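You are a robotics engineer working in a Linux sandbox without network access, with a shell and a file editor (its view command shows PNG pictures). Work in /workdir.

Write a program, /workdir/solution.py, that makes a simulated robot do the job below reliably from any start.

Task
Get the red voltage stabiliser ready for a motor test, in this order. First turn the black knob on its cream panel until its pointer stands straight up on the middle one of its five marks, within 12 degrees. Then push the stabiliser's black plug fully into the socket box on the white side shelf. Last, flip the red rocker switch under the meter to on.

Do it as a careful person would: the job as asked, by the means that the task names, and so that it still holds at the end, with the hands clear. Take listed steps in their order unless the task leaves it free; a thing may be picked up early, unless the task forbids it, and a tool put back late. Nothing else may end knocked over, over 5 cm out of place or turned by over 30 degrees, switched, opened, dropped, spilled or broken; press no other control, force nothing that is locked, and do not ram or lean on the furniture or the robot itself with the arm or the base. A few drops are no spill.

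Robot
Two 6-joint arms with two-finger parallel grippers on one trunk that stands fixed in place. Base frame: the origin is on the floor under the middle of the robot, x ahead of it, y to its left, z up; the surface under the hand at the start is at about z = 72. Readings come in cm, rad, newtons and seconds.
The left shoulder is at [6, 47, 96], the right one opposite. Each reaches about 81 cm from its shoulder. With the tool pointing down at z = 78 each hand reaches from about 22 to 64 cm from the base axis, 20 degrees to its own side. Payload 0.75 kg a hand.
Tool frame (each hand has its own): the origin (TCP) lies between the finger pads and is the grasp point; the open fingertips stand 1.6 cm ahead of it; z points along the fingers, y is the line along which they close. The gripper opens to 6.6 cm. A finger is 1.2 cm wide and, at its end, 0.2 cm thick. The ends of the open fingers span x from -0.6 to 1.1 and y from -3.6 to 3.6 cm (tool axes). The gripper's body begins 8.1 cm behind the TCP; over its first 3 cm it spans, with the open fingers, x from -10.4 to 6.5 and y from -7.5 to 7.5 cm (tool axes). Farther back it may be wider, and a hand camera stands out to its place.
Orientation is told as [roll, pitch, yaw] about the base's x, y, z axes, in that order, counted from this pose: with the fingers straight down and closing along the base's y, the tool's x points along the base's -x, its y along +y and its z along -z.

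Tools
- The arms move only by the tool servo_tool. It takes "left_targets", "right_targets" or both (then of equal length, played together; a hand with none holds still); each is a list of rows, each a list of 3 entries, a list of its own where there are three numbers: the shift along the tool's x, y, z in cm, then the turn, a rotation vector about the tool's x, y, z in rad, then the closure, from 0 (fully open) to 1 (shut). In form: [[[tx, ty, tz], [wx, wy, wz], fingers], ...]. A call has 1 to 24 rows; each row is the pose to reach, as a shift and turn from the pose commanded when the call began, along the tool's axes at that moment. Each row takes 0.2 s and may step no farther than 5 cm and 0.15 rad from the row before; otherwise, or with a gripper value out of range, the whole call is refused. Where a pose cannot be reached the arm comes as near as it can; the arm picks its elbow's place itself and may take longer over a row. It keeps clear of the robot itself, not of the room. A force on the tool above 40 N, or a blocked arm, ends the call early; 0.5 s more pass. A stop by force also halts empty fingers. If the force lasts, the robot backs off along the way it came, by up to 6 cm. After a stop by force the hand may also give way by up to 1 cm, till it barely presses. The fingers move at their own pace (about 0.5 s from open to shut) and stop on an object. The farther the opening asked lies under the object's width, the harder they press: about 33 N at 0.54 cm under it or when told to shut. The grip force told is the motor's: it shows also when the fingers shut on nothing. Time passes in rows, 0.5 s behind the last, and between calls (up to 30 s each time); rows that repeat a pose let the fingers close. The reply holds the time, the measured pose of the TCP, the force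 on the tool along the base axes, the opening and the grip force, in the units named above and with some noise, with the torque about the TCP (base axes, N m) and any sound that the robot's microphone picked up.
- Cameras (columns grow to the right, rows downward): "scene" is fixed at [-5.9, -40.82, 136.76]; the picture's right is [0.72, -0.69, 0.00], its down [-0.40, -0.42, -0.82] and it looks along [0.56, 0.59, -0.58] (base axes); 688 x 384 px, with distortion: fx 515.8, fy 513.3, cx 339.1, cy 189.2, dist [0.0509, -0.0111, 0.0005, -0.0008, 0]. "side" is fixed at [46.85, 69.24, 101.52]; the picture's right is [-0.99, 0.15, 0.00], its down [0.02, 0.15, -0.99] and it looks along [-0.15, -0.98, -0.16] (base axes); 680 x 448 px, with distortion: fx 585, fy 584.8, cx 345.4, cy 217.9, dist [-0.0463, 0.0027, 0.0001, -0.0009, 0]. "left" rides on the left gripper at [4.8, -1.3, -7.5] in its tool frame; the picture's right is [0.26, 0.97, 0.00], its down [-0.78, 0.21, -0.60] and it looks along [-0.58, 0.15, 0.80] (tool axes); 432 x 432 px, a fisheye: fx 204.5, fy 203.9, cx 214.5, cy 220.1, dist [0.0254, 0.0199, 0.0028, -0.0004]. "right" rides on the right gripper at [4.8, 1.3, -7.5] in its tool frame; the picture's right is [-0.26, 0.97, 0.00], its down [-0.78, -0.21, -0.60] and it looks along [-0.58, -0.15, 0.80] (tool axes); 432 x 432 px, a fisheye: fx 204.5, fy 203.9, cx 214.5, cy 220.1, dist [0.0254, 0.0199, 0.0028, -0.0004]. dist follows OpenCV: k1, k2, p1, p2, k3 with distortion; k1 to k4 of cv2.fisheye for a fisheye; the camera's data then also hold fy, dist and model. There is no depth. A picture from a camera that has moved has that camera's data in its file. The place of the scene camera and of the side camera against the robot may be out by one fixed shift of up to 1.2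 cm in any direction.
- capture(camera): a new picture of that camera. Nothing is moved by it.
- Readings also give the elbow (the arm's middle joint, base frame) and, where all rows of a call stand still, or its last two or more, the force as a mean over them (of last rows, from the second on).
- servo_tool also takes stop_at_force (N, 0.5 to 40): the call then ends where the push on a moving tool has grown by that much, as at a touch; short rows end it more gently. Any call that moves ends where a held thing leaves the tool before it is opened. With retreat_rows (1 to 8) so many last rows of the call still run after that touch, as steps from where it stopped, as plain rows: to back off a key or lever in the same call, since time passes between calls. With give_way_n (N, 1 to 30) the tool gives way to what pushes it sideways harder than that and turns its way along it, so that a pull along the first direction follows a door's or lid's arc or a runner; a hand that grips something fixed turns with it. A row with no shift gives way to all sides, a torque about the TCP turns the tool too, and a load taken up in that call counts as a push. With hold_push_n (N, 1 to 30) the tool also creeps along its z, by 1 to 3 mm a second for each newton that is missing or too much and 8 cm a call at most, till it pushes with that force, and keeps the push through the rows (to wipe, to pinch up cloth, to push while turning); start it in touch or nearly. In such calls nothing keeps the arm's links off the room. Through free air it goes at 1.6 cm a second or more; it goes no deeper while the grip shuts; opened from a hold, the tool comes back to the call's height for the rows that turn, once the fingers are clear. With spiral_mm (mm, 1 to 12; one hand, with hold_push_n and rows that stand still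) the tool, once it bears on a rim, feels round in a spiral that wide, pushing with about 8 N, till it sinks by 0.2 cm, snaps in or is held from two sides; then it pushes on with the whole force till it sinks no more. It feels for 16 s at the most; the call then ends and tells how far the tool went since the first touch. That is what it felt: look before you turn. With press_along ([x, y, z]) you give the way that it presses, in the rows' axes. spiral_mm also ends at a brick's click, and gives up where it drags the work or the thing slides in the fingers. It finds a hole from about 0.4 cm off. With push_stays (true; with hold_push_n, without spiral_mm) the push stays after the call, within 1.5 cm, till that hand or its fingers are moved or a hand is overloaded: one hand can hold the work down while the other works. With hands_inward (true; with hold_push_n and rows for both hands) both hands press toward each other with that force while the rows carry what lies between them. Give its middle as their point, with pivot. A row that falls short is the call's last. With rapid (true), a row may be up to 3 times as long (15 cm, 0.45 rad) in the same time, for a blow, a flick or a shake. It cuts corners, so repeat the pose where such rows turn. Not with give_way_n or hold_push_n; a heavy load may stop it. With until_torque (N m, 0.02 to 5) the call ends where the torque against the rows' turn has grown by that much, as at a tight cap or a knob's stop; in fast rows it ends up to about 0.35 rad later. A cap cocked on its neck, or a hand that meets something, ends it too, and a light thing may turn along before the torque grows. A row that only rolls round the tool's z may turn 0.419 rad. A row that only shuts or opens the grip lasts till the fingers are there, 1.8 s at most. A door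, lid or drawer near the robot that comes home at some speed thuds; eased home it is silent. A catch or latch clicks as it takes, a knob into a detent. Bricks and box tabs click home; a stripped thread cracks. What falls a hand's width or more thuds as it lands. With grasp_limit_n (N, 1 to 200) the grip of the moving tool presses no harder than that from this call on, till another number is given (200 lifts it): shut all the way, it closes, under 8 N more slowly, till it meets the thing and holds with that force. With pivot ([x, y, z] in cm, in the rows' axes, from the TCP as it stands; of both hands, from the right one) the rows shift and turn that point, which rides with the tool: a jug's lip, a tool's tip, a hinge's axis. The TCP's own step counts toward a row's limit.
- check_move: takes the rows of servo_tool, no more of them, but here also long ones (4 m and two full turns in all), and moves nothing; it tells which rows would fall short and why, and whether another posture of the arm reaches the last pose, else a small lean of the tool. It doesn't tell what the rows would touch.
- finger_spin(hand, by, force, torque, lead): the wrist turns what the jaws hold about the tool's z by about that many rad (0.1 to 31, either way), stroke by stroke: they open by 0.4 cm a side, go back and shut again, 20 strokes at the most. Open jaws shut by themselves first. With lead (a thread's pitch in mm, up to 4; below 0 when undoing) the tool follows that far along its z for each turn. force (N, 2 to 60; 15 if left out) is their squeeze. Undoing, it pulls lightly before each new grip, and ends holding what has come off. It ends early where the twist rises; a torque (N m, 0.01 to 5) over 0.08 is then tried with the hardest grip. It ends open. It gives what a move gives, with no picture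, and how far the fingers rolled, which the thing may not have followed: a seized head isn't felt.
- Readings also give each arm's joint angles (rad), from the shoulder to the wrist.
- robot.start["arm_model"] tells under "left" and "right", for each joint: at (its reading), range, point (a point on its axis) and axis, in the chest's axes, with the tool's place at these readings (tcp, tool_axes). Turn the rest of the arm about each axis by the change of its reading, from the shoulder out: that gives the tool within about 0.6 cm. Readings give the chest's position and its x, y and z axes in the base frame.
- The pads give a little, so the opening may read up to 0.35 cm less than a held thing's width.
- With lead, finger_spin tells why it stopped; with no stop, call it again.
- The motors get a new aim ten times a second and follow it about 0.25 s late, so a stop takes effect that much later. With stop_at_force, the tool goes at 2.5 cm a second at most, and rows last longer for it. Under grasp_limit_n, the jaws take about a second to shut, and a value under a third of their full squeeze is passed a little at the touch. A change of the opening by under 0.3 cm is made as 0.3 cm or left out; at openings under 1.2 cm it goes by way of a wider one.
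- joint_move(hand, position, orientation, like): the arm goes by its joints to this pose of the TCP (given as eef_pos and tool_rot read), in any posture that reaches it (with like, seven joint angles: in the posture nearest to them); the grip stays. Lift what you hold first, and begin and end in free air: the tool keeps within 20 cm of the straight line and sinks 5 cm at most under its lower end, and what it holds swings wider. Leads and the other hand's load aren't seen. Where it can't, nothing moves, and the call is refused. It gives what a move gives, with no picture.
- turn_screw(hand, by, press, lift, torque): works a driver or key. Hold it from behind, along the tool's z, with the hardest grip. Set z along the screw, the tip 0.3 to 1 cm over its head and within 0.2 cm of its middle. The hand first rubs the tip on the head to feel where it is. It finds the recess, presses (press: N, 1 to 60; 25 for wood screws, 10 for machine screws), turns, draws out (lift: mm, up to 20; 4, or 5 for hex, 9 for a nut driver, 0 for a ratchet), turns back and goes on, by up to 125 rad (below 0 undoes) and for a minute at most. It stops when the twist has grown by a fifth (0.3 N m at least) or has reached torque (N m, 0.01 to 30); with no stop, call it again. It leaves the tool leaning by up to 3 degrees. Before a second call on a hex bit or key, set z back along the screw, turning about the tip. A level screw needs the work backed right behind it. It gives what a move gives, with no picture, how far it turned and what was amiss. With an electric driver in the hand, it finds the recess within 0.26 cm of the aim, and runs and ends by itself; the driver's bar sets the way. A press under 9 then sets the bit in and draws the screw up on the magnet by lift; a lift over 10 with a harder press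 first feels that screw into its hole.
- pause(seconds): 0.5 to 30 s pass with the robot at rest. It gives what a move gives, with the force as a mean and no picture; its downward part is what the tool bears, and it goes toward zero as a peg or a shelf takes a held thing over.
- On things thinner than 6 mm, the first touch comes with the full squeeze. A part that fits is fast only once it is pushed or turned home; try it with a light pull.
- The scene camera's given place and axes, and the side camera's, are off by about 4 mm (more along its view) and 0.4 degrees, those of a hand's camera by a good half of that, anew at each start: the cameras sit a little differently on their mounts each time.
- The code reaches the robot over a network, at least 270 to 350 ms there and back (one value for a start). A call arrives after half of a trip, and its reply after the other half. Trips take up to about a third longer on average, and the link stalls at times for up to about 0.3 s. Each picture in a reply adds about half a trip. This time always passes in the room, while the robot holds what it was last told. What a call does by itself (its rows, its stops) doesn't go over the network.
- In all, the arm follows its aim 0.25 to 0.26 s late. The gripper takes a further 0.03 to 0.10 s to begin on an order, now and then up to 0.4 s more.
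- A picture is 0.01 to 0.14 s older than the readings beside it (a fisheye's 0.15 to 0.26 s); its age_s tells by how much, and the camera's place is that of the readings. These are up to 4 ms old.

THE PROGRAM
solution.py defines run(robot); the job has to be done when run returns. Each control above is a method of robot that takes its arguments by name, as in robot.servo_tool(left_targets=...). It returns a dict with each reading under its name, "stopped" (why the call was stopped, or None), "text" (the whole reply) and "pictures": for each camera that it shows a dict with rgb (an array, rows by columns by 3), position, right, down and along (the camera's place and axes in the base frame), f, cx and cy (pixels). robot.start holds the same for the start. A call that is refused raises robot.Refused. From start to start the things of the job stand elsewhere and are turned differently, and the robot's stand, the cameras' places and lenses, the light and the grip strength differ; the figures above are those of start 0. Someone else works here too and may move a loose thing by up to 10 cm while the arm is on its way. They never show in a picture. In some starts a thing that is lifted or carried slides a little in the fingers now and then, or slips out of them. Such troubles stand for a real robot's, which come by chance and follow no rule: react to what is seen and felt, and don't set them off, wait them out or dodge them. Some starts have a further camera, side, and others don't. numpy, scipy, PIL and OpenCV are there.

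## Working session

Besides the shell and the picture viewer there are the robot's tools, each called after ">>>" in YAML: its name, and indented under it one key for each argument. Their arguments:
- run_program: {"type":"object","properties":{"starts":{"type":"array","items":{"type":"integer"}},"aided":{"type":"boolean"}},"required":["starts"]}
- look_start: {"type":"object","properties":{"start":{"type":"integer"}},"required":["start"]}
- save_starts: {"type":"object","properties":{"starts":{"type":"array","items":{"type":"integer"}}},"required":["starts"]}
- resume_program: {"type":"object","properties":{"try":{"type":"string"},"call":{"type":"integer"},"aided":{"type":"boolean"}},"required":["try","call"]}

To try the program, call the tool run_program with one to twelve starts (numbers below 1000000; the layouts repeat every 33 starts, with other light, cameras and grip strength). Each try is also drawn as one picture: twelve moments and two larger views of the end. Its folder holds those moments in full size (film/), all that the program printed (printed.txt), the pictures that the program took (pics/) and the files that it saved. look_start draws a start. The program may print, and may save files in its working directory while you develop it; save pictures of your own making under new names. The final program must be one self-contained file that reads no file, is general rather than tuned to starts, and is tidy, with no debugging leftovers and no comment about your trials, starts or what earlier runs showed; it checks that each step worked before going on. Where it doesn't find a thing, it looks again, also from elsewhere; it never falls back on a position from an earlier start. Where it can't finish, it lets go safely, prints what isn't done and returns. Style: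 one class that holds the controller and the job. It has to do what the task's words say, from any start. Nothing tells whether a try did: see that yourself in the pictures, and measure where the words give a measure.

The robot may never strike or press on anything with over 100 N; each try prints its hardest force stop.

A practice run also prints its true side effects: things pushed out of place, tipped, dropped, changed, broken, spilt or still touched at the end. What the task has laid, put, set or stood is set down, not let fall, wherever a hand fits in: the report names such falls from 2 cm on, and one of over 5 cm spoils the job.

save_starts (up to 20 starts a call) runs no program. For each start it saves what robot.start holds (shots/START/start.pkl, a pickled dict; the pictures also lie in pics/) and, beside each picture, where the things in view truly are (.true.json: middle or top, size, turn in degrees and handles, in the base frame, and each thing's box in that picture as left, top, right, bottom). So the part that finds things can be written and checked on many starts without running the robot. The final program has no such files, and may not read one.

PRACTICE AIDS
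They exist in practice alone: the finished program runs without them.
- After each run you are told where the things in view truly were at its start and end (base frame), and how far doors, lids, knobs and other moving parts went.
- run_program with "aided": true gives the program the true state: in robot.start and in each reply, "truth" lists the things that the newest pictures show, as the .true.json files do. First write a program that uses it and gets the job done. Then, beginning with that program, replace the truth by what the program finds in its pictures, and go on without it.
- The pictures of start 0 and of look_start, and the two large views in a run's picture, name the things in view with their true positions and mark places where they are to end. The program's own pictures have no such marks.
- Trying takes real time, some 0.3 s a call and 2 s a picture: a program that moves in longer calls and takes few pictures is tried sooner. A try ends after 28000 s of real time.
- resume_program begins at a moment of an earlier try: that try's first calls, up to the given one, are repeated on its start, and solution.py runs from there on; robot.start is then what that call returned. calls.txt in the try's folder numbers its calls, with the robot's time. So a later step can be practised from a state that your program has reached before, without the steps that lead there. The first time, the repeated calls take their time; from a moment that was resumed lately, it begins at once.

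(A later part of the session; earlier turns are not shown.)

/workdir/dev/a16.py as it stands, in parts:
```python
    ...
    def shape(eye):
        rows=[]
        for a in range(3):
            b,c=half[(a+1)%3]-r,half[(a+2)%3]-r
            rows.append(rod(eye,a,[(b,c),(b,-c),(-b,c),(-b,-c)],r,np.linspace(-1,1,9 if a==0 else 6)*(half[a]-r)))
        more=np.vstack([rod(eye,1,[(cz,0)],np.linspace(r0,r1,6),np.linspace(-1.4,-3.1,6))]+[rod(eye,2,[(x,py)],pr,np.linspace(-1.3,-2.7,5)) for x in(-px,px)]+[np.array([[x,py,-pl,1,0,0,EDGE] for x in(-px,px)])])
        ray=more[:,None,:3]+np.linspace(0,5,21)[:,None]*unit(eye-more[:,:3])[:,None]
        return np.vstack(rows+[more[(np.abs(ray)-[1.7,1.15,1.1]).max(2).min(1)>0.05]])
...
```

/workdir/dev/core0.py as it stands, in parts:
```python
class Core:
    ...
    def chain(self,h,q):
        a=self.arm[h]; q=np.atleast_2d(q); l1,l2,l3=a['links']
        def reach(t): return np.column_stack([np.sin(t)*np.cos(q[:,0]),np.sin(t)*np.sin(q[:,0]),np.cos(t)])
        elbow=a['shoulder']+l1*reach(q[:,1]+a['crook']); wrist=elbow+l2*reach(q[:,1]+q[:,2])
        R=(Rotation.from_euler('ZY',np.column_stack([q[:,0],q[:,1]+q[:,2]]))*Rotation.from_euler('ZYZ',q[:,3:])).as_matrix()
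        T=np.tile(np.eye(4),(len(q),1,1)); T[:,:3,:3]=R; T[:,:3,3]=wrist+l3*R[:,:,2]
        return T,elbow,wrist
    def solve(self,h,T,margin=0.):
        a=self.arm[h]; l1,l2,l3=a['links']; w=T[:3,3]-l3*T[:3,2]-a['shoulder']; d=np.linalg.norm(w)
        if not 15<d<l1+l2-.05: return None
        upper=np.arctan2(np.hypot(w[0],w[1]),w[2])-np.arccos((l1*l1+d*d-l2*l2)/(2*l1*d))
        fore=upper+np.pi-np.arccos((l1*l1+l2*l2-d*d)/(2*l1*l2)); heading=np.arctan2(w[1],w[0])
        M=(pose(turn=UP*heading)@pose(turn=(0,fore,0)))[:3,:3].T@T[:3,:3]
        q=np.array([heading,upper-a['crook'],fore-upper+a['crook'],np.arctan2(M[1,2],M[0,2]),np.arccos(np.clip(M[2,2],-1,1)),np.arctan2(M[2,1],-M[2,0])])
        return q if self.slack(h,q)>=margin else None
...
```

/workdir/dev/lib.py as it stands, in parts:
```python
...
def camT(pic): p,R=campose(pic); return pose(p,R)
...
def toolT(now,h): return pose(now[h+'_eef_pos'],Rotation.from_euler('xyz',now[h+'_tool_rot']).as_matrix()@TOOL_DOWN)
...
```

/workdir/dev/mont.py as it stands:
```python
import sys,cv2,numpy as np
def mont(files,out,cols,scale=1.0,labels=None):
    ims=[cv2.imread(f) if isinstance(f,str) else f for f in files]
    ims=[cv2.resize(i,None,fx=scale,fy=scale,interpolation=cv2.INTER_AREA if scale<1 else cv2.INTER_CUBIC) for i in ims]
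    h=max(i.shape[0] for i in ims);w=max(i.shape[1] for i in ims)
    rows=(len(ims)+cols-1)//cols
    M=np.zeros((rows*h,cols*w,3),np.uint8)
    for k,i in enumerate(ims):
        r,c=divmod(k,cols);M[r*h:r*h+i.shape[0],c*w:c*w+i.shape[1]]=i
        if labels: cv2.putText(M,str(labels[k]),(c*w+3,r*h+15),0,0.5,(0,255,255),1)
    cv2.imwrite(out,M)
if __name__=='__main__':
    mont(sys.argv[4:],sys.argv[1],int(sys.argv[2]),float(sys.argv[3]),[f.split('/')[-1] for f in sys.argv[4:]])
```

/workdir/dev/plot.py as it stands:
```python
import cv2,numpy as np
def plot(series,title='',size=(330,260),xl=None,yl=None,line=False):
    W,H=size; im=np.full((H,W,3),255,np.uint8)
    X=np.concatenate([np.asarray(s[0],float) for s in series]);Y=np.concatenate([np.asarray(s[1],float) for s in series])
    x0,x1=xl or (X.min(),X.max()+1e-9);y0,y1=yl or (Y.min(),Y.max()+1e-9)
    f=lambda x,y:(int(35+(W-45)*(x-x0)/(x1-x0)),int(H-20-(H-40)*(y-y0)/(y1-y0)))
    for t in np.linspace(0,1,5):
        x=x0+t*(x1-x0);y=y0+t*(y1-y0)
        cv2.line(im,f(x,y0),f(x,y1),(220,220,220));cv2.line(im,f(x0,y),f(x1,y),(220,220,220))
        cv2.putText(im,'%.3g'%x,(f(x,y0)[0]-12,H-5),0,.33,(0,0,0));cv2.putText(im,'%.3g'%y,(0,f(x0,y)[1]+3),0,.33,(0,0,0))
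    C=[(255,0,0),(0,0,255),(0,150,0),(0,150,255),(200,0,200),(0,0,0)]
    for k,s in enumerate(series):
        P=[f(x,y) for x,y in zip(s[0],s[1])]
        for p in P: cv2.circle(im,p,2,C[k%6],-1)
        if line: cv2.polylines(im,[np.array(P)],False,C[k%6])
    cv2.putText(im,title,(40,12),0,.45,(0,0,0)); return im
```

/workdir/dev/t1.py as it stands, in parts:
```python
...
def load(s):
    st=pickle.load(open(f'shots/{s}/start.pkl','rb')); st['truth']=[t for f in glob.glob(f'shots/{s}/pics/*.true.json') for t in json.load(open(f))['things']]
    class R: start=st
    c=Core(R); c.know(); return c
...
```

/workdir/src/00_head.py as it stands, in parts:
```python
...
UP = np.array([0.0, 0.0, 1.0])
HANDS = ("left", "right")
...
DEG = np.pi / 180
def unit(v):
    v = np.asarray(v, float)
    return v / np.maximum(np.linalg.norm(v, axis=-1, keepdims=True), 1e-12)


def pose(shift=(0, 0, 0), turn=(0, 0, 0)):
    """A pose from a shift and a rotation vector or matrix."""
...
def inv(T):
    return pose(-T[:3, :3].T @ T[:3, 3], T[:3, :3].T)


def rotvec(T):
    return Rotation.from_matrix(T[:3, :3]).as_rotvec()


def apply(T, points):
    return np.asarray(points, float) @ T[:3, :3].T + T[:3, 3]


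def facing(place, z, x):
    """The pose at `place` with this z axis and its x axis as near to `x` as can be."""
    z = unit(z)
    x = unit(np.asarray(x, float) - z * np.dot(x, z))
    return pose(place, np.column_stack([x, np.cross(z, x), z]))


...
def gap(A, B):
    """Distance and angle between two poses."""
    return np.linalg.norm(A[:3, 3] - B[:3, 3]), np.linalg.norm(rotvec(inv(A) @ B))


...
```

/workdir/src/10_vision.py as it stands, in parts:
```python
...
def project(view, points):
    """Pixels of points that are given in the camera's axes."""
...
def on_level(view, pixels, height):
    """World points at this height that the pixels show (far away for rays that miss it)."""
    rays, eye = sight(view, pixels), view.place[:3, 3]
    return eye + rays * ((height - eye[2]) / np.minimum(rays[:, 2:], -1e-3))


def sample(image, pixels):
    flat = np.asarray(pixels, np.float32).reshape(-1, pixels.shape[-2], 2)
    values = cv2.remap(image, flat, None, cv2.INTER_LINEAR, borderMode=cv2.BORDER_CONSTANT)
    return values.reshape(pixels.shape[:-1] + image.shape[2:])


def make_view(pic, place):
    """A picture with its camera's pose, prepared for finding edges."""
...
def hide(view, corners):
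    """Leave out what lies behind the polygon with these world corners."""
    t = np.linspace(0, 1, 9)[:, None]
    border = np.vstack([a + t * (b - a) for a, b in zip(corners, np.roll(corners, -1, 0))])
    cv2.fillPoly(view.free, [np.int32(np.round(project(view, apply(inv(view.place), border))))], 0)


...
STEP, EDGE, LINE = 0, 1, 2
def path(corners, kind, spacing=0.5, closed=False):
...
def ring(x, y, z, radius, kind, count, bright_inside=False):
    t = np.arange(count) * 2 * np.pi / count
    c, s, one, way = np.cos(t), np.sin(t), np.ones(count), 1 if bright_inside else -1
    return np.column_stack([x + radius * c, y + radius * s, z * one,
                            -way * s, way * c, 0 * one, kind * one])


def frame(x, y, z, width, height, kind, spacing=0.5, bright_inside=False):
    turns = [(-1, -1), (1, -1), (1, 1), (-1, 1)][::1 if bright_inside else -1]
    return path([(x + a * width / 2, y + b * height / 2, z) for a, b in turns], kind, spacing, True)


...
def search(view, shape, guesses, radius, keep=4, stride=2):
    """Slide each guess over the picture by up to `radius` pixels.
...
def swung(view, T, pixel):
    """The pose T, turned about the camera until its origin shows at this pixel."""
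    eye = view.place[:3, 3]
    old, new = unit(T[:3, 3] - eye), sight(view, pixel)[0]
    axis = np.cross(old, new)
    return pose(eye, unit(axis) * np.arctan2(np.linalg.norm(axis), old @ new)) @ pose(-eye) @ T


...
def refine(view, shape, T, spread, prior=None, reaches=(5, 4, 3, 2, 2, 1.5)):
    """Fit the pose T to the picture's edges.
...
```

View /workdir/dev/m.png

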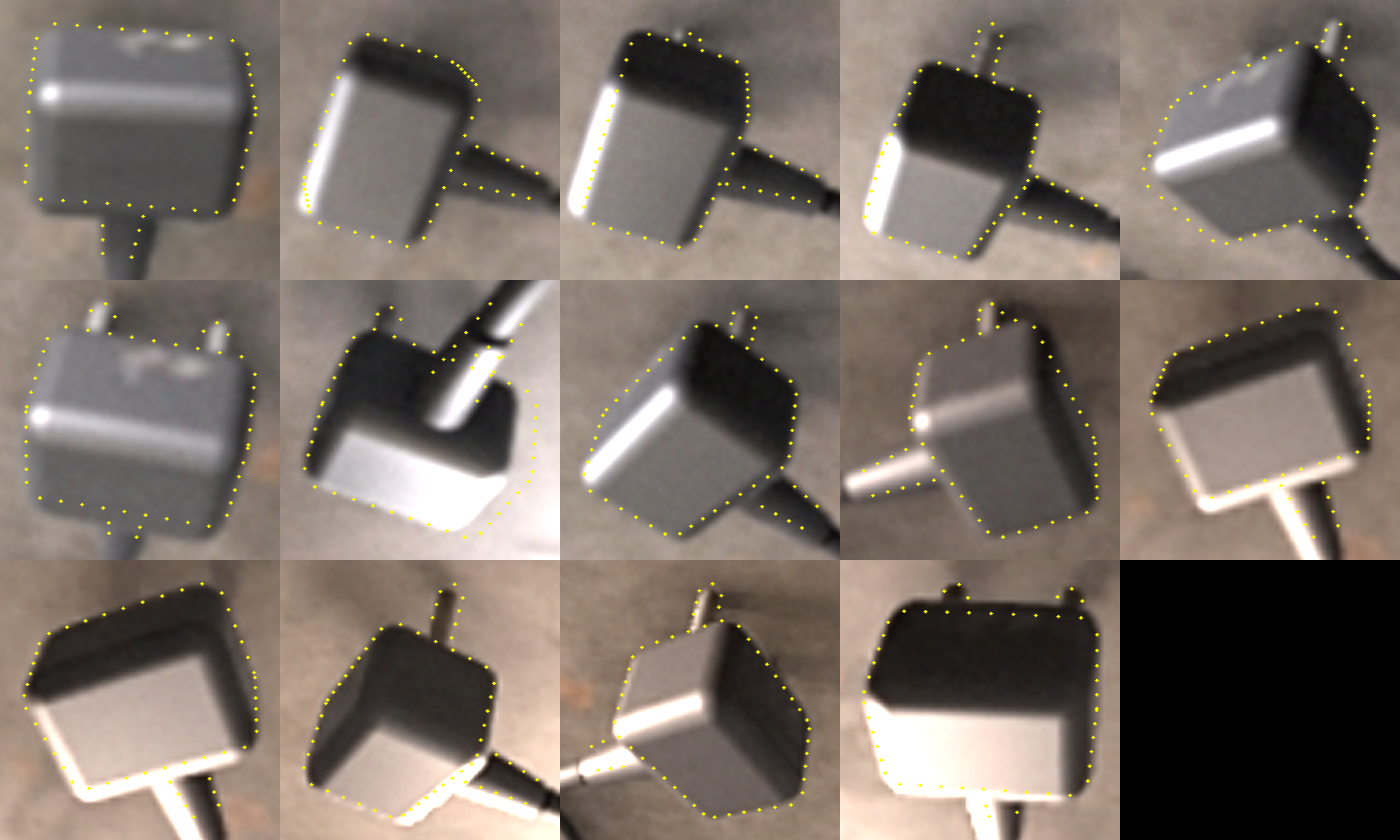

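```bash
cd /workdir
cat > src/20_shapes.py <<'EOF'


# ---------------------------------------------------------------------------- the things
# A shape gives its outline as seen from `eye`, both in the thing's own axes.
# Panel: origin on the bench under its middle, x to the viewer's right, y up, z out of it.
# Socket: origin between its holes, x along them, z up.
# Plug: origin in the middle of its body, x along its two pins, the cord toward -y, z up.

CASE = (-10.75, 0, -29.5), (10.75, 17.2, 0)
KNOB = np.array([4.25, 7.6, 0.0])
ROCKER = np.array([-7.37, 3.69, 0.0])
PLUG_HALF = np.array([1.7, 1.14, 1.05])
PIN_X, PIN_END = 1.05, 3.0
SOCKET_RISE = 1.4


def rod(eye, axis, centres, radii, stations, kind=EDGE):
    """The outline of the hull of round rods that run along one axis."""
    across = [(axis + 1) % 3, (axis + 2) % 3]
    way = np.asarray(centres, float) - eye[across]
    far, mean = np.linalg.norm(way, axis=1), way.mean(0)
    bearing = np.arctan2(mean[0] * way[:, 1] - mean[1] * way[:, 0], way @ mean)
    if np.ptp(bearing) > 2.4 or far.min() < 1.2 * np.max(radii):
        return np.zeros((0, 7))
    rows = np.zeros((2, len(stations), 7))
    for side, row in zip((-1, 1), rows):
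        k = (side * bearing + np.max(radii) / far).argmax()
        t = np.arctan2(way[k, 1], way[k, 0]) + side * (np.pi / 2 + np.arcsin(np.mean(radii) / far[k]))
        row[:, axis], row[:, 6] = stations, kind
        row[:, across] = centres[k] + np.outer(radii, (np.cos(t), np.sin(t)))
        row[:, 3:6] = unit(row[-1, :3] - row[0, :3])
    return rows.reshape(-1, 7)


def raised(eye, outline, height):
    """The outline of a dark boss: at its foot on the viewer's side, at its top on the other."""
    rows = outline.copy()
    outward = np.column_stack([-rows[:, 4], rows[:, 3]])
    rows[((eye[:2] - rows[:, :2]) * outward).sum(1) < 0, 2] = height
    return rows


def panel_shape(eye):
    return np.vstack([
        raised(eye, frame(-5.26, 11.11, 0, 6.86, 5.69, STEP, 0.8), 0.41),
        frame(-5.26, 11.11, 0.39, 6.28, 5.11, STEP, 0.75, bright_inside=True),
        raised(eye, frame(*ROCKER, 1.42, 2.06, STEP, 0.65), 0.55),
        ring(-3.76, 3.99, 0.09, 0.54, EDGE, 8),
        raised(eye, ring(*KNOB, 1.85, STEP, 24), 1.35),
        path([(-10.49, 2, 0), (-10.49, 16.93, 0), (10.43, 16.93, 0), (10.43, 1.5, 0)], EDGE, 1.3),
        path([(-8, 0.73, 0), (10, 0.73, 0)], STEP, 1.3)])


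SOCKET_OUTLINE = np.vstack([frame(0, 0, -0.1, 8.3, 8.3, EDGE, 0.8), ring(0, 0, 0, 2.46, LINE, 32),
                            ring(PIN_X, 0, 0, 0.2, STEP, 8), ring(-PIN_X, 0, 0, 0.2, STEP, 8)])


def socket_shape(eye):
    return SOCKET_OUTLINE


def plug_shape(eye):
    core, body = PLUG_HALF - 0.3, []
    for axis, count in enumerate((9, 6, 6)):
        b, c = core[(axis + 1) % 3], core[(axis + 2) % 3]
        body.append(rod(eye, axis, [(b, c), (b, -c), (-b, c), (-b, -c)], 0.3,
                        np.linspace(-1, 1, count) * core[axis]))
    parts = np.vstack(
        [rod(eye, 1, [(0, 0)], np.linspace(0.42, 0.27, 6), np.linspace(-1.4, -3.1, 6))]
        + [rod(eye, 2, [(x, 0)], 0.21, np.linspace(-1.3, -2.7, 5)) for x in (-PIN_X, PIN_X)]
        + [(x, 0, -PIN_END, 1, 0, 0, EDGE) for x in (-PIN_X, PIN_X)])
    toward = parts[:, None, :3] + np.linspace(0, 5, 21)[:, None] * unit(eye - parts[:, :3])[:, None]
    return np.vstack(body + [parts[(np.abs(toward) - PLUG_HALF).max(2).min(1) > 0.05]])


def finger_shape(eye):
    """The open fingers, in the tool's axes."""
    lines = [[(0.86, 3.3, 1.6), (-0.13, 3.3, 1.6), (-2.53, 3.95, -5.22)],
             [(-1.71, 4.0, -5.58), (0.22, 3.49, -0.15), (1.05, 3.88, -4.3)],
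             [(0.86, 3.3, 1.6), (1.85, 3.92, -3.79)], [(0.84, 3.55, 1.6), (1.91, 5.63, -3.6)],
             [(-1.71, 4.0, -5.58), (1.37, 4.04, -5.59)]]
    return np.vstack([path(np.multiply(line, (1, side, 1)), EDGE) for line in lines for side in (-1, 1)])


def hide_fingers(view, tool, opening):
    corners = np.array([(1.1, 0.3, 1.75), (1, -0.12, 1.75), (-0.3, -0.12, 1.75), (-2.8, 0.5, -5.2),
                        (-2.2, 0.5, -8), (2.9, 0.5, -8), (3.1, 2.4, -5.4), (2.1, 2.4, -3.6)])
    for side in (-1, 1):
        hide(view, apply(tool, (corners + (0, opening / 2, 0)) * (1, side, 1)))
    view.free[385:] = 0


def upright_panel(x, y, z, heading):
    out = np.array([np.cos(heading), np.sin(heading), 0])
    return facing((x, y, z), out, np.cross(UP, out))


def find_case(views, bench):
    """Panel poses that put the stabiliser's red case over the red in the pictures, best first."""
    low, high = np.array(CASE)
    grid = (np.array(list(itertools.product(range(5), repeat=2))) + 0.5) / 5
    points, normals, areas = [], [], []
    for axis, end in ((0, 0), (0, 1), (1, 1), (2, 0), (2, 1)):
        points.append(low + np.insert(grid, axis, end, 1) * (high - low))
        normals.append(np.tile(np.eye(3)[axis] * (2 * end - 1), (len(grid), 1)))
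        areas.append(np.full(len(grid), np.delete(high - low, axis).prod()))
    points, normals, areas = np.vstack(points), np.vstack(normals), np.concatenate(areas)
    is_front = normals[:, 2] > 0
    reds = []
    for view in views:
        r, g, b = np.moveaxis(cv2.GaussianBlur(view.rgb, (0, 0), 1.5), -1, 0)
        red = (r - 2 * g + b) / (r + g + b + 30)
        red = np.clip((red - np.median(red[view.free > 0]) - 0.03) / 0.04, 0, 1) * (r > b)
        reds.append(cv2.GaussianBlur(np.float32(red - 0.25) * view.free, (0, 0), 2))

    def score(places):
        frames = np.array([upright_panel(x, y, bench, heading) for x, y, heading in places])
        world = points @ frames[:, :3, :3].transpose(0, 2, 1) + frames[:, None, :3, 3]
        outward = normals @ frames[:, :3, :3].transpose(0, 2, 1)
        total = 0
        for view, red in zip(views, reds):
            shown = np.maximum((unit(view.place[:3, 3] - world) * outward).sum(-1), 0) * areas
            seen = sample(red, project(view, apply(inv(view.place), world)))
            total = total + (shown * np.where(is_front, -np.maximum(seen, 0), seen)).sum(1)
        return total

    random = np.random.default_rng(0)
    places = np.array([(x, y, np.arctan2(-y, -x) + turn * DEG) for x in range(20, 80, 5)
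                       for y in range(-60, 61, 5) for turn in range(-75, 76, 15)])
    scores, found = score(places), []
    for _ in range(4):
        best = places[scores.argmax()]
        scores[(np.abs(places - best) < (12, 12, 0.6)).all(1)] = -np.inf
        for scale in (1, 0.6, 0.35, 0.2):
            tries = np.vstack([best, best + scale * random.normal(size=(200, 3)) * (3, 3, 0.15)])
            fits = score(tries)
            best = tries[fits.argmax()]
        found.append((fits.max(), upright_panel(*best[:2], bench, best[2])))
    return [T for _, T in sorted(found, key=lambda item: -item[0])]


def scan(view, shape, stances, region, spread, keep=8):
    """Search a picture for a thing that rests in one of these stances (poses over the origin).

    `region` tells which world points come into question. Gives (fit, pose) pairs, best first.
    """
    height, (rows, columns) = stances[0][2, 3], view.free.shape
    tiles = np.array([(u, v) for v in range(24, rows, 48) for u in range(24, columns, 48)], float)
    found = []
    for pixel, point in zip(tiles, on_level(view, tiles, height)):
        u, v = np.int32(pixel)
        if region(point) and view.free[v - 24:v + 24, u - 24:u + 24].mean() > 0.25:
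            found += search(view, shape, [pose(point - UP * height) @ T for T in stances], 24, 2)
    fits = []
    for _, T, pixel in sorted(found, key=lambda item: -item[0])[:2 * keep]:
        T = pose(on_level(view, pixel, height)[0], T[:3, :3])
        T, fit, shown = refine(view, shape, T, spread, reaches=(3, 2, 2, 1.5, 1.5))
        fits.append((fit * min(shown + 0.2, 1), T))
    return sorted(fits, key=lambda item: -item[0])[:keep]
EOF
cat >> dev/lib.py <<'EOF'
exec(open('src/20_shapes.py').read())
np.set_printoptions(precision=2,suppress=True,linewidth=170)
def startviews(st,cams=('scene','side','left','right')):
    V={}
    for k in cams:
        v=make_view(st['pictures'][k],camT(st['pictures'][k]))
        if k in HANDS: hide_fingers(v,toolT(st,k),6.6)
        V[k]=v
    return V
EOF
cat > dev/b1.py <<'EOF'
exec(open('dev/lib.py').read())
import time
for s in range(33):
    c=core(s); V=startviews(c.robot.start); t=time.time(); out=''
    for cams in (('scene','left','right'),('scene','side','left','right'),('left','right')):
        F=find_case([V[k] for k in cams],72); g=[gap(T,c.panel) for T in F]; k=int(np.argmin([a+20*b for a,b in g]))
        out+=' | #%d %.1f %.0f'%(k,g[k][0],g[k][1]/DEG)
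    print(s,out,'%.1f'%(time.time()-t))
EOF
python dev/b1.py
```

```text
0  | #0 2.7 0 | #0 3.0 3 | #2 3.6 0 3.4
1  | #1 1.2 4 | #0 1.4 5 | #3 1.9 2 2.8
2  | #1 0.8 0 | #2 2.0 3 | #2 4.6 7 2.7
3  | #0 2.2 6 | #0 0.8 0 | #2 3.1 4 2.6
4  | #0 1.8 8 | #0 0.8 1 | #0 2.6 1 2.3
5  | #0 2.5 1 | #0 2.5 0 | #3 2.3 7 2.5
6  | #2 2.3 1 | #1 2.2 1 | #3 5.7 8 2.4
7  | #1 3.3 8 | #0 1.3 6 | #3 5.0 10 2.8
8  | #0 2.7 0 | #0 2.8 0 | #2 1.9 2 2.3
9  | #2 1.1 0 | #1 1.8 2 | #3 4.7 6 2.3
10  | #0 1.9 6 | #0 2.5 1 | #2 2.4 5 2.3
11  | #2 1.7 5 | #1 1.2 5 | #3 2.7 3 2.3
12  | #0 4.5 6 | #0 1.0 3 | #3 0.9 1 2.4
13  | #1 1.1 4 | #0 1.7 2 | #3 1.0 6 3.2
14  | #1 2.2 1 | #1 0.7 1 | #1 3.1 0 2.8
15  | #0 2.0 0 | #0 2.0 0 | #3 3.9 4 2.3
16  | #2 1.8 2 | #1 2.5 2 | #3 21.4 42 2.7
17  | #3 7.7 18 | #2 2.3 1 | #3 29.7 57 2.3
18  | #0 3.3 1 | #0 3.1 0 | #3 3.8 2 2.3
19  | #1 3.2 1 | #0 3.1 1 | #3 6.8 13 2.3
20  | #2 1.2 4 | #0 0.3 1 | #3 18.2 36 2.3
21  | #0 3.4 3 | #0 3.3 8 | #2 2.2 5 2.6
22  | #1 2.1 1 | #0 2.2 2 | #3 1.7 11 3.0
23  | #1 7.8 1 | #0 2.4 1 | #0 5.3 13 3.1
24  | #1 3.3 7 | #0 2.9 1 | #3 3.5 4 3.3
25  | #1 3.6 10 | #0 4.2 2 | #0 4.3 1 3.1
26  | #0 3.9 0 | #0 2.6 3 | #2 3.5 5 2.5
27  | #1 1.9 7 | #0 2.0 1 | #1 1.5 7 2.7
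28  | #2 6.6 6 | #1 2.4 3 | #1 5.1 10 3.2
29  | #0 3.3 1 | #0 3.0 0 | #1 2.9 1 2.8
30  | #1 2.0 3 | #0 2.0 2 | #3 1.8 2 2.4
31  | #1 2.7 0 | #0 2.5 1 | #3 3.2 5 2.3
32  | #0 2.5 0 | #0 2.5 0 | #2 4.2 2 2.3
```

```bash
cd /workdir && python - <<'EOF'
s=open('src/20_shapes.py').read()
s=s.replace("""            shown = np.maximum((unit(view.place[:3, 3] - world) * outward).sum(-1), 0) * areas
""","""            eye = view.place[:3, 3]
            nearness = np.linalg.norm(eye - (50, 0, bench)) / np.linalg.norm(eye - world, axis=-1)
            shown = np.maximum((unit(eye - world) * outward).sum(-1), 0) * areas * nearness ** 2
""")
open('src/20_shapes.py','w').write(s)
EOF
python dev/b1.py | awk '{printf "%s   ", $0; if (NR%2==0) print ""}'
cat > dev/b2.py <<'EOF'
exec(open('dev/lib.py').read())
I=[]
for s in (6,9,17,20):
    c=core(s); V=startviews(c.robot.start); row=[]
    for k in ('scene','left','right'):
        view=V[k]
        r, g, b = np.moveaxis(cv2.GaussianBlur(view.rgb, (0, 0), 1.5), -1, 0)
        red = (r - 2 * g + b) / (r + g + b + 30)
        red = np.clip((red - np.median(red[view.free > 0]) - 0.03) / 0.04, 0, 1) * (r > b)
        im=view.rgb[...,::-1].copy(); im[...,0]+=200*red*view.free; im=np.clip(im,0,255).astype(np.uint8)
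        row.append(cv2.resize(im,None,fx=200/im.shape[0],fy=200/im.shape[0],interpolation=cv2.INTER_AREA))
    I.append(np.hstack(row))
mont(I,'dev/m.png',2)
EOF
python dev/b2.py
```

```text
0  | #0 5.2 2 | #0 2.9 2 | #0 3.6 0 3.7   1  | #0 2.2 6 | #1 2.0 1 | #0 2.5 4 2.9   
2  | #0 3.2 1 | #0 2.4 3 | #1 5.6 6 2.6   3  | #0 5.1 1 | #2 2.2 6 | #0 9.9 9 2.7   
4  | #0 2.5 3 | #0 2.7 3 | #0 7.1 9 3.6   5  | #0 4.5 2 | #1 2.4 1 | #0 6.8 8 3.4   
6  | #0 1.9 3 | #0 2.2 1 | #0 2.1 3 3.2   7  | #1 4.2 4 | #1 1.0 5 | #0 4.9 2 3.7   
8  | #0 2.9 1 | #0 2.8 0 | #0 5.8 12 3.8   9  | #1 2.4 1 | #0 2.4 2 | #1 4.4 3 3.3   
10  | #0 2.2 6 | #0 2.7 2 | #0 4.6 1 2.7   11  | #0 2.7 9 | #3 2.2 4 | #0 3.9 5 2.7   
12  | #0 6.3 14 | #0 1.7 3 | #0 6.5 14 3.1   13  | #1 1.0 4 | #0 1.7 3 | #0 1.2 10 3.0   
14  | #0 3.0 0 | #1 2.0 2 | #0 2.8 1 2.6   15  | #0 2.0 2 | #0 2.0 0 | #1 1.3 28 2.7   
16  | #1 1.8 2 | #0 2.1 0 | #0 3.1 4 2.6   17  | #3 9.3 33 | #0 1.8 2 | #3 11.5 7 2.7   
18  | #1 3.4 1 | #0 3.4 1 | #0 6.4 11 2.6   19  | #1 3.1 1 | #0 3.1 0 | #2 5.1 4 2.5   
20  | #0 3.0 20 | #0 2.5 5 | #0 3.6 8 3.6   21  | #0 2.7 2 | #0 2.8 2 | #0 8.5 5 2.8   
22  | #0 2.3 4 | #0 2.4 2 | #0 4.7 9 2.8   23  | #0 3.4 0 | #0 3.2 1 | #0 5.0 8 2.6   
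24  | #0 3.7 8 | #0 2.7 1 | #0 3.7 4 2.7   25  | #0 6.5 6 | #0 4.8 1 | #1 6.4 6 2.6   
26  | #1 2.5 3 | #1 2.3 3 | #0 4.5 2 2.6   27  | #1 1.6 7 | #0 2.8 9 | #0 2.7 8 3.0   
28  | #0 6.0 10 | #1 3.0 7 | #1 2.8 12 2.5   29  | #0 5.1 1 | #1 3.2 1 | #0 4.5 1 2.6   
30  | #0 1.5 3 | #0 1.8 2 | #1 1.7 0 2.8   31  | #0 2.7 0 | #0 2.6 0 | #2 1.3 9 2.3   
32  | #0 2.6 2 | #0 2.6 0 | #0 4.3 2 2.3   
```

View /workdir/dev/m.png

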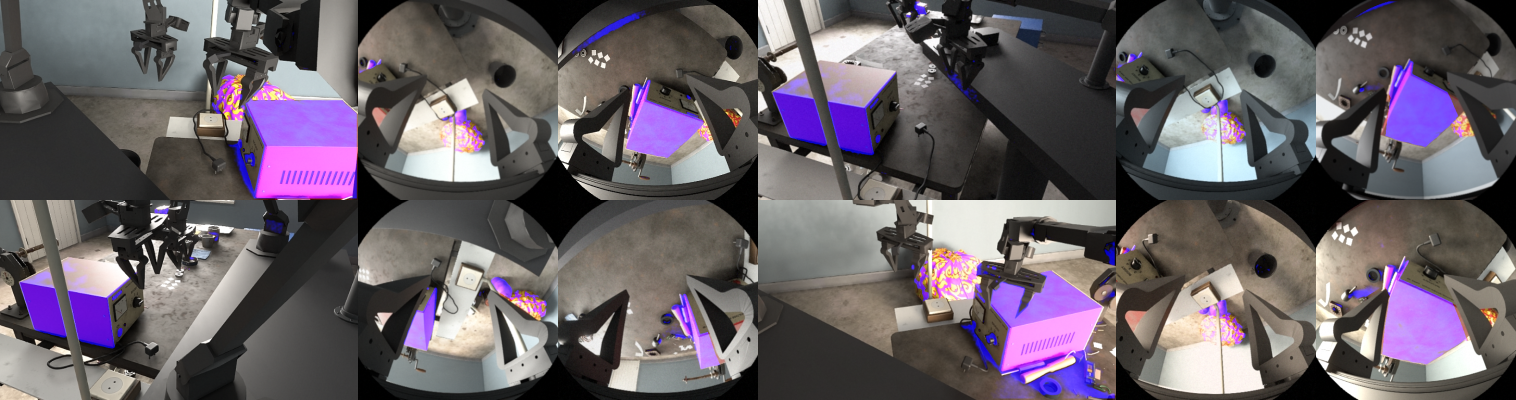

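```bash
cd /workdir && python - <<'EOF'
s=open('src/20_shapes.py').read()
a=s.index("    random = np.random.default_rng(0)\n    places"); b=s.index("def scan(")
s=s[:a]+'''    random = np.random.default_rng(0)
    places = np.array([(x, y, np.arctan2(-y, -x) + turn * DEG) for x in range(20, 80, 4)
                       for y in range(-60, 61, 4) for turn in (-20, 0, 20)])
    for scale in (1, 0.6, 0.35, 0.2):
        best = places[score(places).argmax()]
        places = np.vstack([best, best + scale * random.normal(size=(200, 3)) * (3, 3, 0.1)])
    return upright_panel(*best[:2], bench, best[2])


'''+s[b:]
s=s.replace("Panel poses that put the stabiliser's red case over the red in the pictures, best first.","The panel's pose, roughly, from the red of the stabiliser's case in the pictures.")
open('src/20_shapes.py','w').write(s)
EOF
cat > dev/b1.py <<'EOF'
exec(open('dev/lib.py').read())
import time
for s in range(int(sys.argv[1]),33,2):
    c=core(s); V=startviews(c.robot.start); t=time.time(); out=''
    for cams in (('scene','left','right'),('scene','side','left','right')):
        g=gap(find_case([V[k] for k in cams],72),c.panel); out+=' | %.1f %2.0f'%(g[0],g[1]/DEG)
    reg=lambda p:15<p[0]<80 and abs(p[1])<60
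    for k in ('scene','left'):
        F=scan(V[k],socket_shape,[pose((0,0,73.4),UP*a*DEG) for a in range(0,180,10)],reg,[1.5]*3+[.05]*3)
        ok=[np.linalg.norm(T[:3,3]-c.socket[:3,3])<3.5 and abs(T[:3,0]@c.socket[:3,0])>.95 for f,T in F]
        far=[np.linalg.norm(T[:3,3]-c.socket[:3,3])>3.5 for f,T in F]
        out+=' || %s %.2f / %.2f'%(k[:2],max([f for (f,T),o in zip(F,ok) if o]+[0]),max([f for (f,T),o in zip(F,ok) if not o]+[0]))
    for k in ('scene','left','right'):
        F=scan(V[k],plug_shape,[pose((0,0,75),UP*a*DEG) for a in range(0,360,15)],lambda p:np.linalg.norm(p-c.panel[:3,3])<40 and p[0]>18,[1.5]*3+[.05]*3)
        ok=[np.linalg.norm(T[:3,3]-c.plug[:3,3])<3.5 for f,T in F]
        out+=' || %s %.2f / %.2f'%(k[:2],max([f for (f,T),o in zip(F,ok) if o]+[0]),max([f for (f,T),o in zip(F,ok) if not o]+[0]))
    print('%2d'%s,out,'%.1f'%(time.time()-t),flush=True)
EOF
export OMP_NUM_THREADS=1 OPENBLAS_NUM_THREADS=1; (python dev/b1.py 0 > /tmp/o0 & python dev/b1.py 1 > /tmp/o1; wait); cat /tmp/o0 /tmp/o1 | sort -n
```

```text
 0  | 5.1  2 | 2.8  2 || sc 0.65 / 0.41 || le 0.00 / 0.36 || sc 0.72 / 0.65 || le 0.70 / 0.72 || ri 0.64 / 0.65 5.9
 1  | 2.3  1 | 1.4  5 || sc 0.78 / 0.31 || le 0.52 / 0.42 || sc 0.70 / 0.64 || le 0.00 / 0.78 || ri 0.00 / 0.77 6.6
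 2  | 3.2  2 | 2.3  3 || sc 0.80 / 0.41 || le 0.71 / 0.43 || sc 0.83 / 0.56 || le 0.85 / 0.69 || ri 0.65 / 0.55 5.5
 3  | 10.0 10 | 5.1  1 || sc 0.70 / 0.39 || le 0.46 / 0.26 || sc 0.75 / 0.62 || le 0.69 / 0.56 || ri 0.00 / 0.62 6.5
 4  | 2.9  1 | 2.8  3 || sc 0.59 / 0.45 || le 0.00 / 0.35 || sc 0.71 / 0.66 || le 0.68 / 0.70 || ri 0.00 / 0.68 4.5
 5  | 4.9  3 | 4.7  3 || sc 0.50 / 0.37 || le 0.50 / 0.45 || sc 0.82 / 0.65 || le 0.61 / 0.62 || ri 0.63 / 0.71 5.1
 6  | 1.9  3 | 2.2  1 || sc 0.71 / 0.41 || le 0.51 / 0.39 || sc 0.71 / 0.60 || le 0.70 / 0.53 || ri 0.82 / 0.74 5.9
 7  | 1.3  5 | 1.1  5 || sc 0.66 / 0.42 || le 0.57 / 0.37 || sc 0.66 / 0.57 || le 0.80 / 0.63 || ri 0.67 / 0.61 5.3
 8  | 3.3  1 | 2.6  1 || sc 0.70 / 0.39 || le 0.58 / 0.39 || sc 0.72 / 0.64 || le 0.00 / 0.68 || ri 0.63 / 0.78 5.2
 9  | 4.4  6 | 2.2  2 || sc 0.52 / 0.41 || le 0.49 / 0.37 || sc 0.69 / 0.63 || le 0.70 / 0.63 || ri 0.00 / 0.65 5.2
10  | 2.2  6 | 2.6  2 || sc 0.77 / 0.42 || le 0.59 / 0.34 || sc 0.78 / 0.66 || le 0.80 / 0.74 || ri 0.67 / 0.69 4.8
11  | 2.4  3 | 3.7  5 || sc 0.74 / 0.39 || le 0.00 / 0.53 || sc 0.76 / 0.67 || le 0.74 / 0.60 || ri 0.61 / 0.70 5.5
12  | 2.8  5 | 1.4  2 || sc 0.64 / 0.39 || le 0.44 / 0.32 || sc 0.70 / 0.68 || le 0.64 / 0.55 || ri 0.00 / 0.76 4.9
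13  | 1.4  3 | 1.8  3 || sc 0.60 / 0.42 || le 0.46 / 0.27 || sc 0.84 / 0.64 || le 0.81 / 0.64 || ri 0.58 / 0.59 5.5
14  | 3.1  0 | 2.3  3 || sc 0.57 / 0.38 || le 0.44 / 0.35 || sc 0.72 / 0.61 || le 0.61 / 0.67 || ri 0.65 / 0.69 4.4
15  | 2.0  1 | 2.0  1 || sc 0.60 / 0.56 || le 0.00 / 0.30 || sc 0.83 / 0.68 || le 0.76 / 0.81 || ri 0.78 / 0.69 5.1
16  | 3.8  6 | 2.1  0 || sc 0.68 / 0.40 || le 0.53 / 0.31 || sc 0.73 / 0.72 || le 0.64 / 0.63 || ri 0.57 / 0.72 5.6
17  | 1.7 11 | 1.7  1 || sc 0.80 / 0.46 || le 0.64 / 0.26 || sc 0.82 / 0.62 || le 0.76 / 0.77 || ri 0.00 / 0.66 5.3
18  | 4.4  4 | 3.2  0 || sc 0.59 / 0.36 || le 0.58 / 0.47 || sc 0.67 / 0.58 || le 0.80 / 0.71 || ri 0.70 / 0.78 5.1
19  | 3.4  1 | 3.2  1 || sc 0.72 / 0.37 || le 0.70 / 0.36 || sc 0.79 / 0.69 || le 0.61 / 0.78 || ri 0.66 / 0.65 6.2
20  | 3.0 15 | 2.5  4 || sc 0.56 / 0.41 || le 0.57 / 0.36 || sc 0.68 / 0.60 || le 0.72 / 0.60 || ri 0.71 / 0.58 5.4
21  | 2.7  3 | 2.0  5 || sc 0.68 / 0.38 || le 0.00 / 0.32 || sc 0.81 / 0.60 || le 0.74 / 0.58 || ri 0.72 / 0.79 4.4
22  | 2.2  4 | 2.0  2 || sc 0.55 / 0.46 || le 0.54 / 0.31 || sc 0.79 / 0.64 || le 0.70 / 0.64 || ri 0.70 / 0.65 4.6
23  | 3.3  0 | 5.2  9 || sc 0.73 / 0.46 || le 0.63 / 0.40 || sc 0.74 / 0.66 || le 0.77 / 0.65 || ri 0.79 / 0.70 4.8
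24  | 3.7  8 | 2.7  1 || sc 0.54 / 0.36 || le 0.59 / 0.36 || sc 0.77 / 0.69 || le 0.72 / 0.58 || ri 0.00 / 0.67 4.7
25  | 4.7  1 | 4.7  1 || sc 0.60 / 0.41 || le 0.57 / 0.35 || sc 0.70 / 0.60 || le 0.84 / 0.56 || ri 0.00 / 0.70 4.2
26  | 4.1  0 | 5.0 13 || sc 0.61 / 0.50 || le 0.00 / 0.40 || sc 0.80 / 0.68 || le 0.67 / 0.72 || ri 0.68 / 0.70 4.1
27  | 1.8  2 | 2.1  2 || sc 0.62 / 0.40 || le 0.00 / 0.40 || sc 0.00 / 0.57 || le 0.78 / 0.66 || ri 0.00 / 0.66 4.6
28  | 3.3  5 | 3.7  3 || sc 0.59 / 0.43 || le 0.00 / 0.38 || sc 0.72 / 0.60 || le 0.76 / 0.69 || ri 0.64 / 0.74 4.6
29  | 5.1  1 | 4.8  1 || sc 0.62 / 0.39 || le 0.00 / 0.39 || sc 0.63 / 0.68 || le 0.00 / 0.56 || ri 0.70 / 0.68 4.9
30  | 1.7  4 | 2.0  2 || sc 0.63 / 0.39 || le 0.00 / 0.29 || sc 0.73 / 0.63 || le 0.57 / 0.66 || ri 0.00 / 0.69 4.7
31  | 3.3  5 | 3.3  5 || sc 0.67 / 0.00 || le 0.00 / 0.35 || sc 0.69 / 0.68 || le 0.70 / 0.67 || ri 0.67 / 0.70 5.9
32  | 2.7  2 | 2.6  0 || sc 0.54 / 0.45 || le 0.00 / 0.40 || sc 0.86 / 0.62 || le 0.76 / 0.60 || ri 0.00 / 0.63 5.9
```

```bash
cd /workdir && cat > dev/a17.py <<'EOF'
exec(open('dev/lib.py').read())
from plot import plot
def jac(c,h,q):
    T=c.chain(h,np.vstack([q,q+1e-5*np.eye(6)]))[0]
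    return np.column_stack([np.r_[t[:3,3]-T[0,:3,3],rotvec(t@inv(T[0]))] for t in T[1:]])/1e-5
S=[[[],[],[],[]] for j in range(6)]
for k,(run,s) in enumerate((('005_start3',3),('005_start2',2))):
    c=core(s); L=pickle.load(open(f'runs/{run}/log.pkl','rb'))
    for l in L:
        if l['tag']!='move' or any(p is None for p in l['path']): continue
        h=l['h']; P=np.array([l['q0']]+l['path'])
        if np.abs(P[-1]-P[-3]).max()>1e-6: continue
        q=c.solve(h,toolT(l['now'],h),-1); J=jac(c,h,q)
        tau=J.T@np.r_[np.array(l['now'][h+'_contact_force'])/100,l['now'][h+'_ft_torque']]
        for j in range(6): S[j][2*k+(h=='left')].append((1e3*(P[-1,j]-q[j]),-tau[j]))
print(l['now']['text'])
for j in range(6):
    A=np.vstack(S[j]); print(j,np.polyfit(A[:,0]/1e3,A[:,1],1))
mont([plot([np.array(x).T for x in S[j]],'j%d'%j) for j in range(6)],'dev/m.png',3)
EOF
python dev/a17.py
```

```text
clock: 75.3
left_eef_pos: [30.62, 3.13, 79.87]
left_tool_rot: [0.011, -0.438, -0.705]
left_contact_force: [-7.3, 13.9, 5.5]
left_mean force: [-6.77, 13.87, 5.24]
left_ft_torque: [0.35, 0.09, 0.19]
left_opening: 6.59
left_grasp_force: 0.0
left_joint angles: [1.133, 0.548, 0.0, 1.778, -0.433, 0.456, 0.785]
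left_elbow: [14.79, 28.31, 118.51]
right_eef_pos: [26.9, -37.93, 102.98]
right_tool_rot: [0.008, -0.298, -0.004]
right_contact_force: [2.2, 1.3, -0.7]
right_mean force: [2.49, 1.38, -0.2]
right_ft_torque: [0.02, 0.0, -0.01]
right_opening: 6.59
right_grasp_force: 0.0
right_joint angles: [0.536, -0.616, 0.0, 2.25, -0.152, 1.25, 0.567]
right_elbow: [-4.71, -53.39, 123.89]
left joints allow a turn about the tool's z of: [3.84, -2.269]
chest position: [0.0, -0.0, 96.0]
chest axes: [[1.0, 0.0, 0.0], [0.0, 1.0, 0.0], [0.0, 0.0, 1.0]]
0 [116.17   0.12]
1 [87.13  0.48]
2 [233.6   -0.74]
3 [ 0.06 -0.09]
4 [-21.03  -0.4 ]
5 [-2.37  0.01]
```

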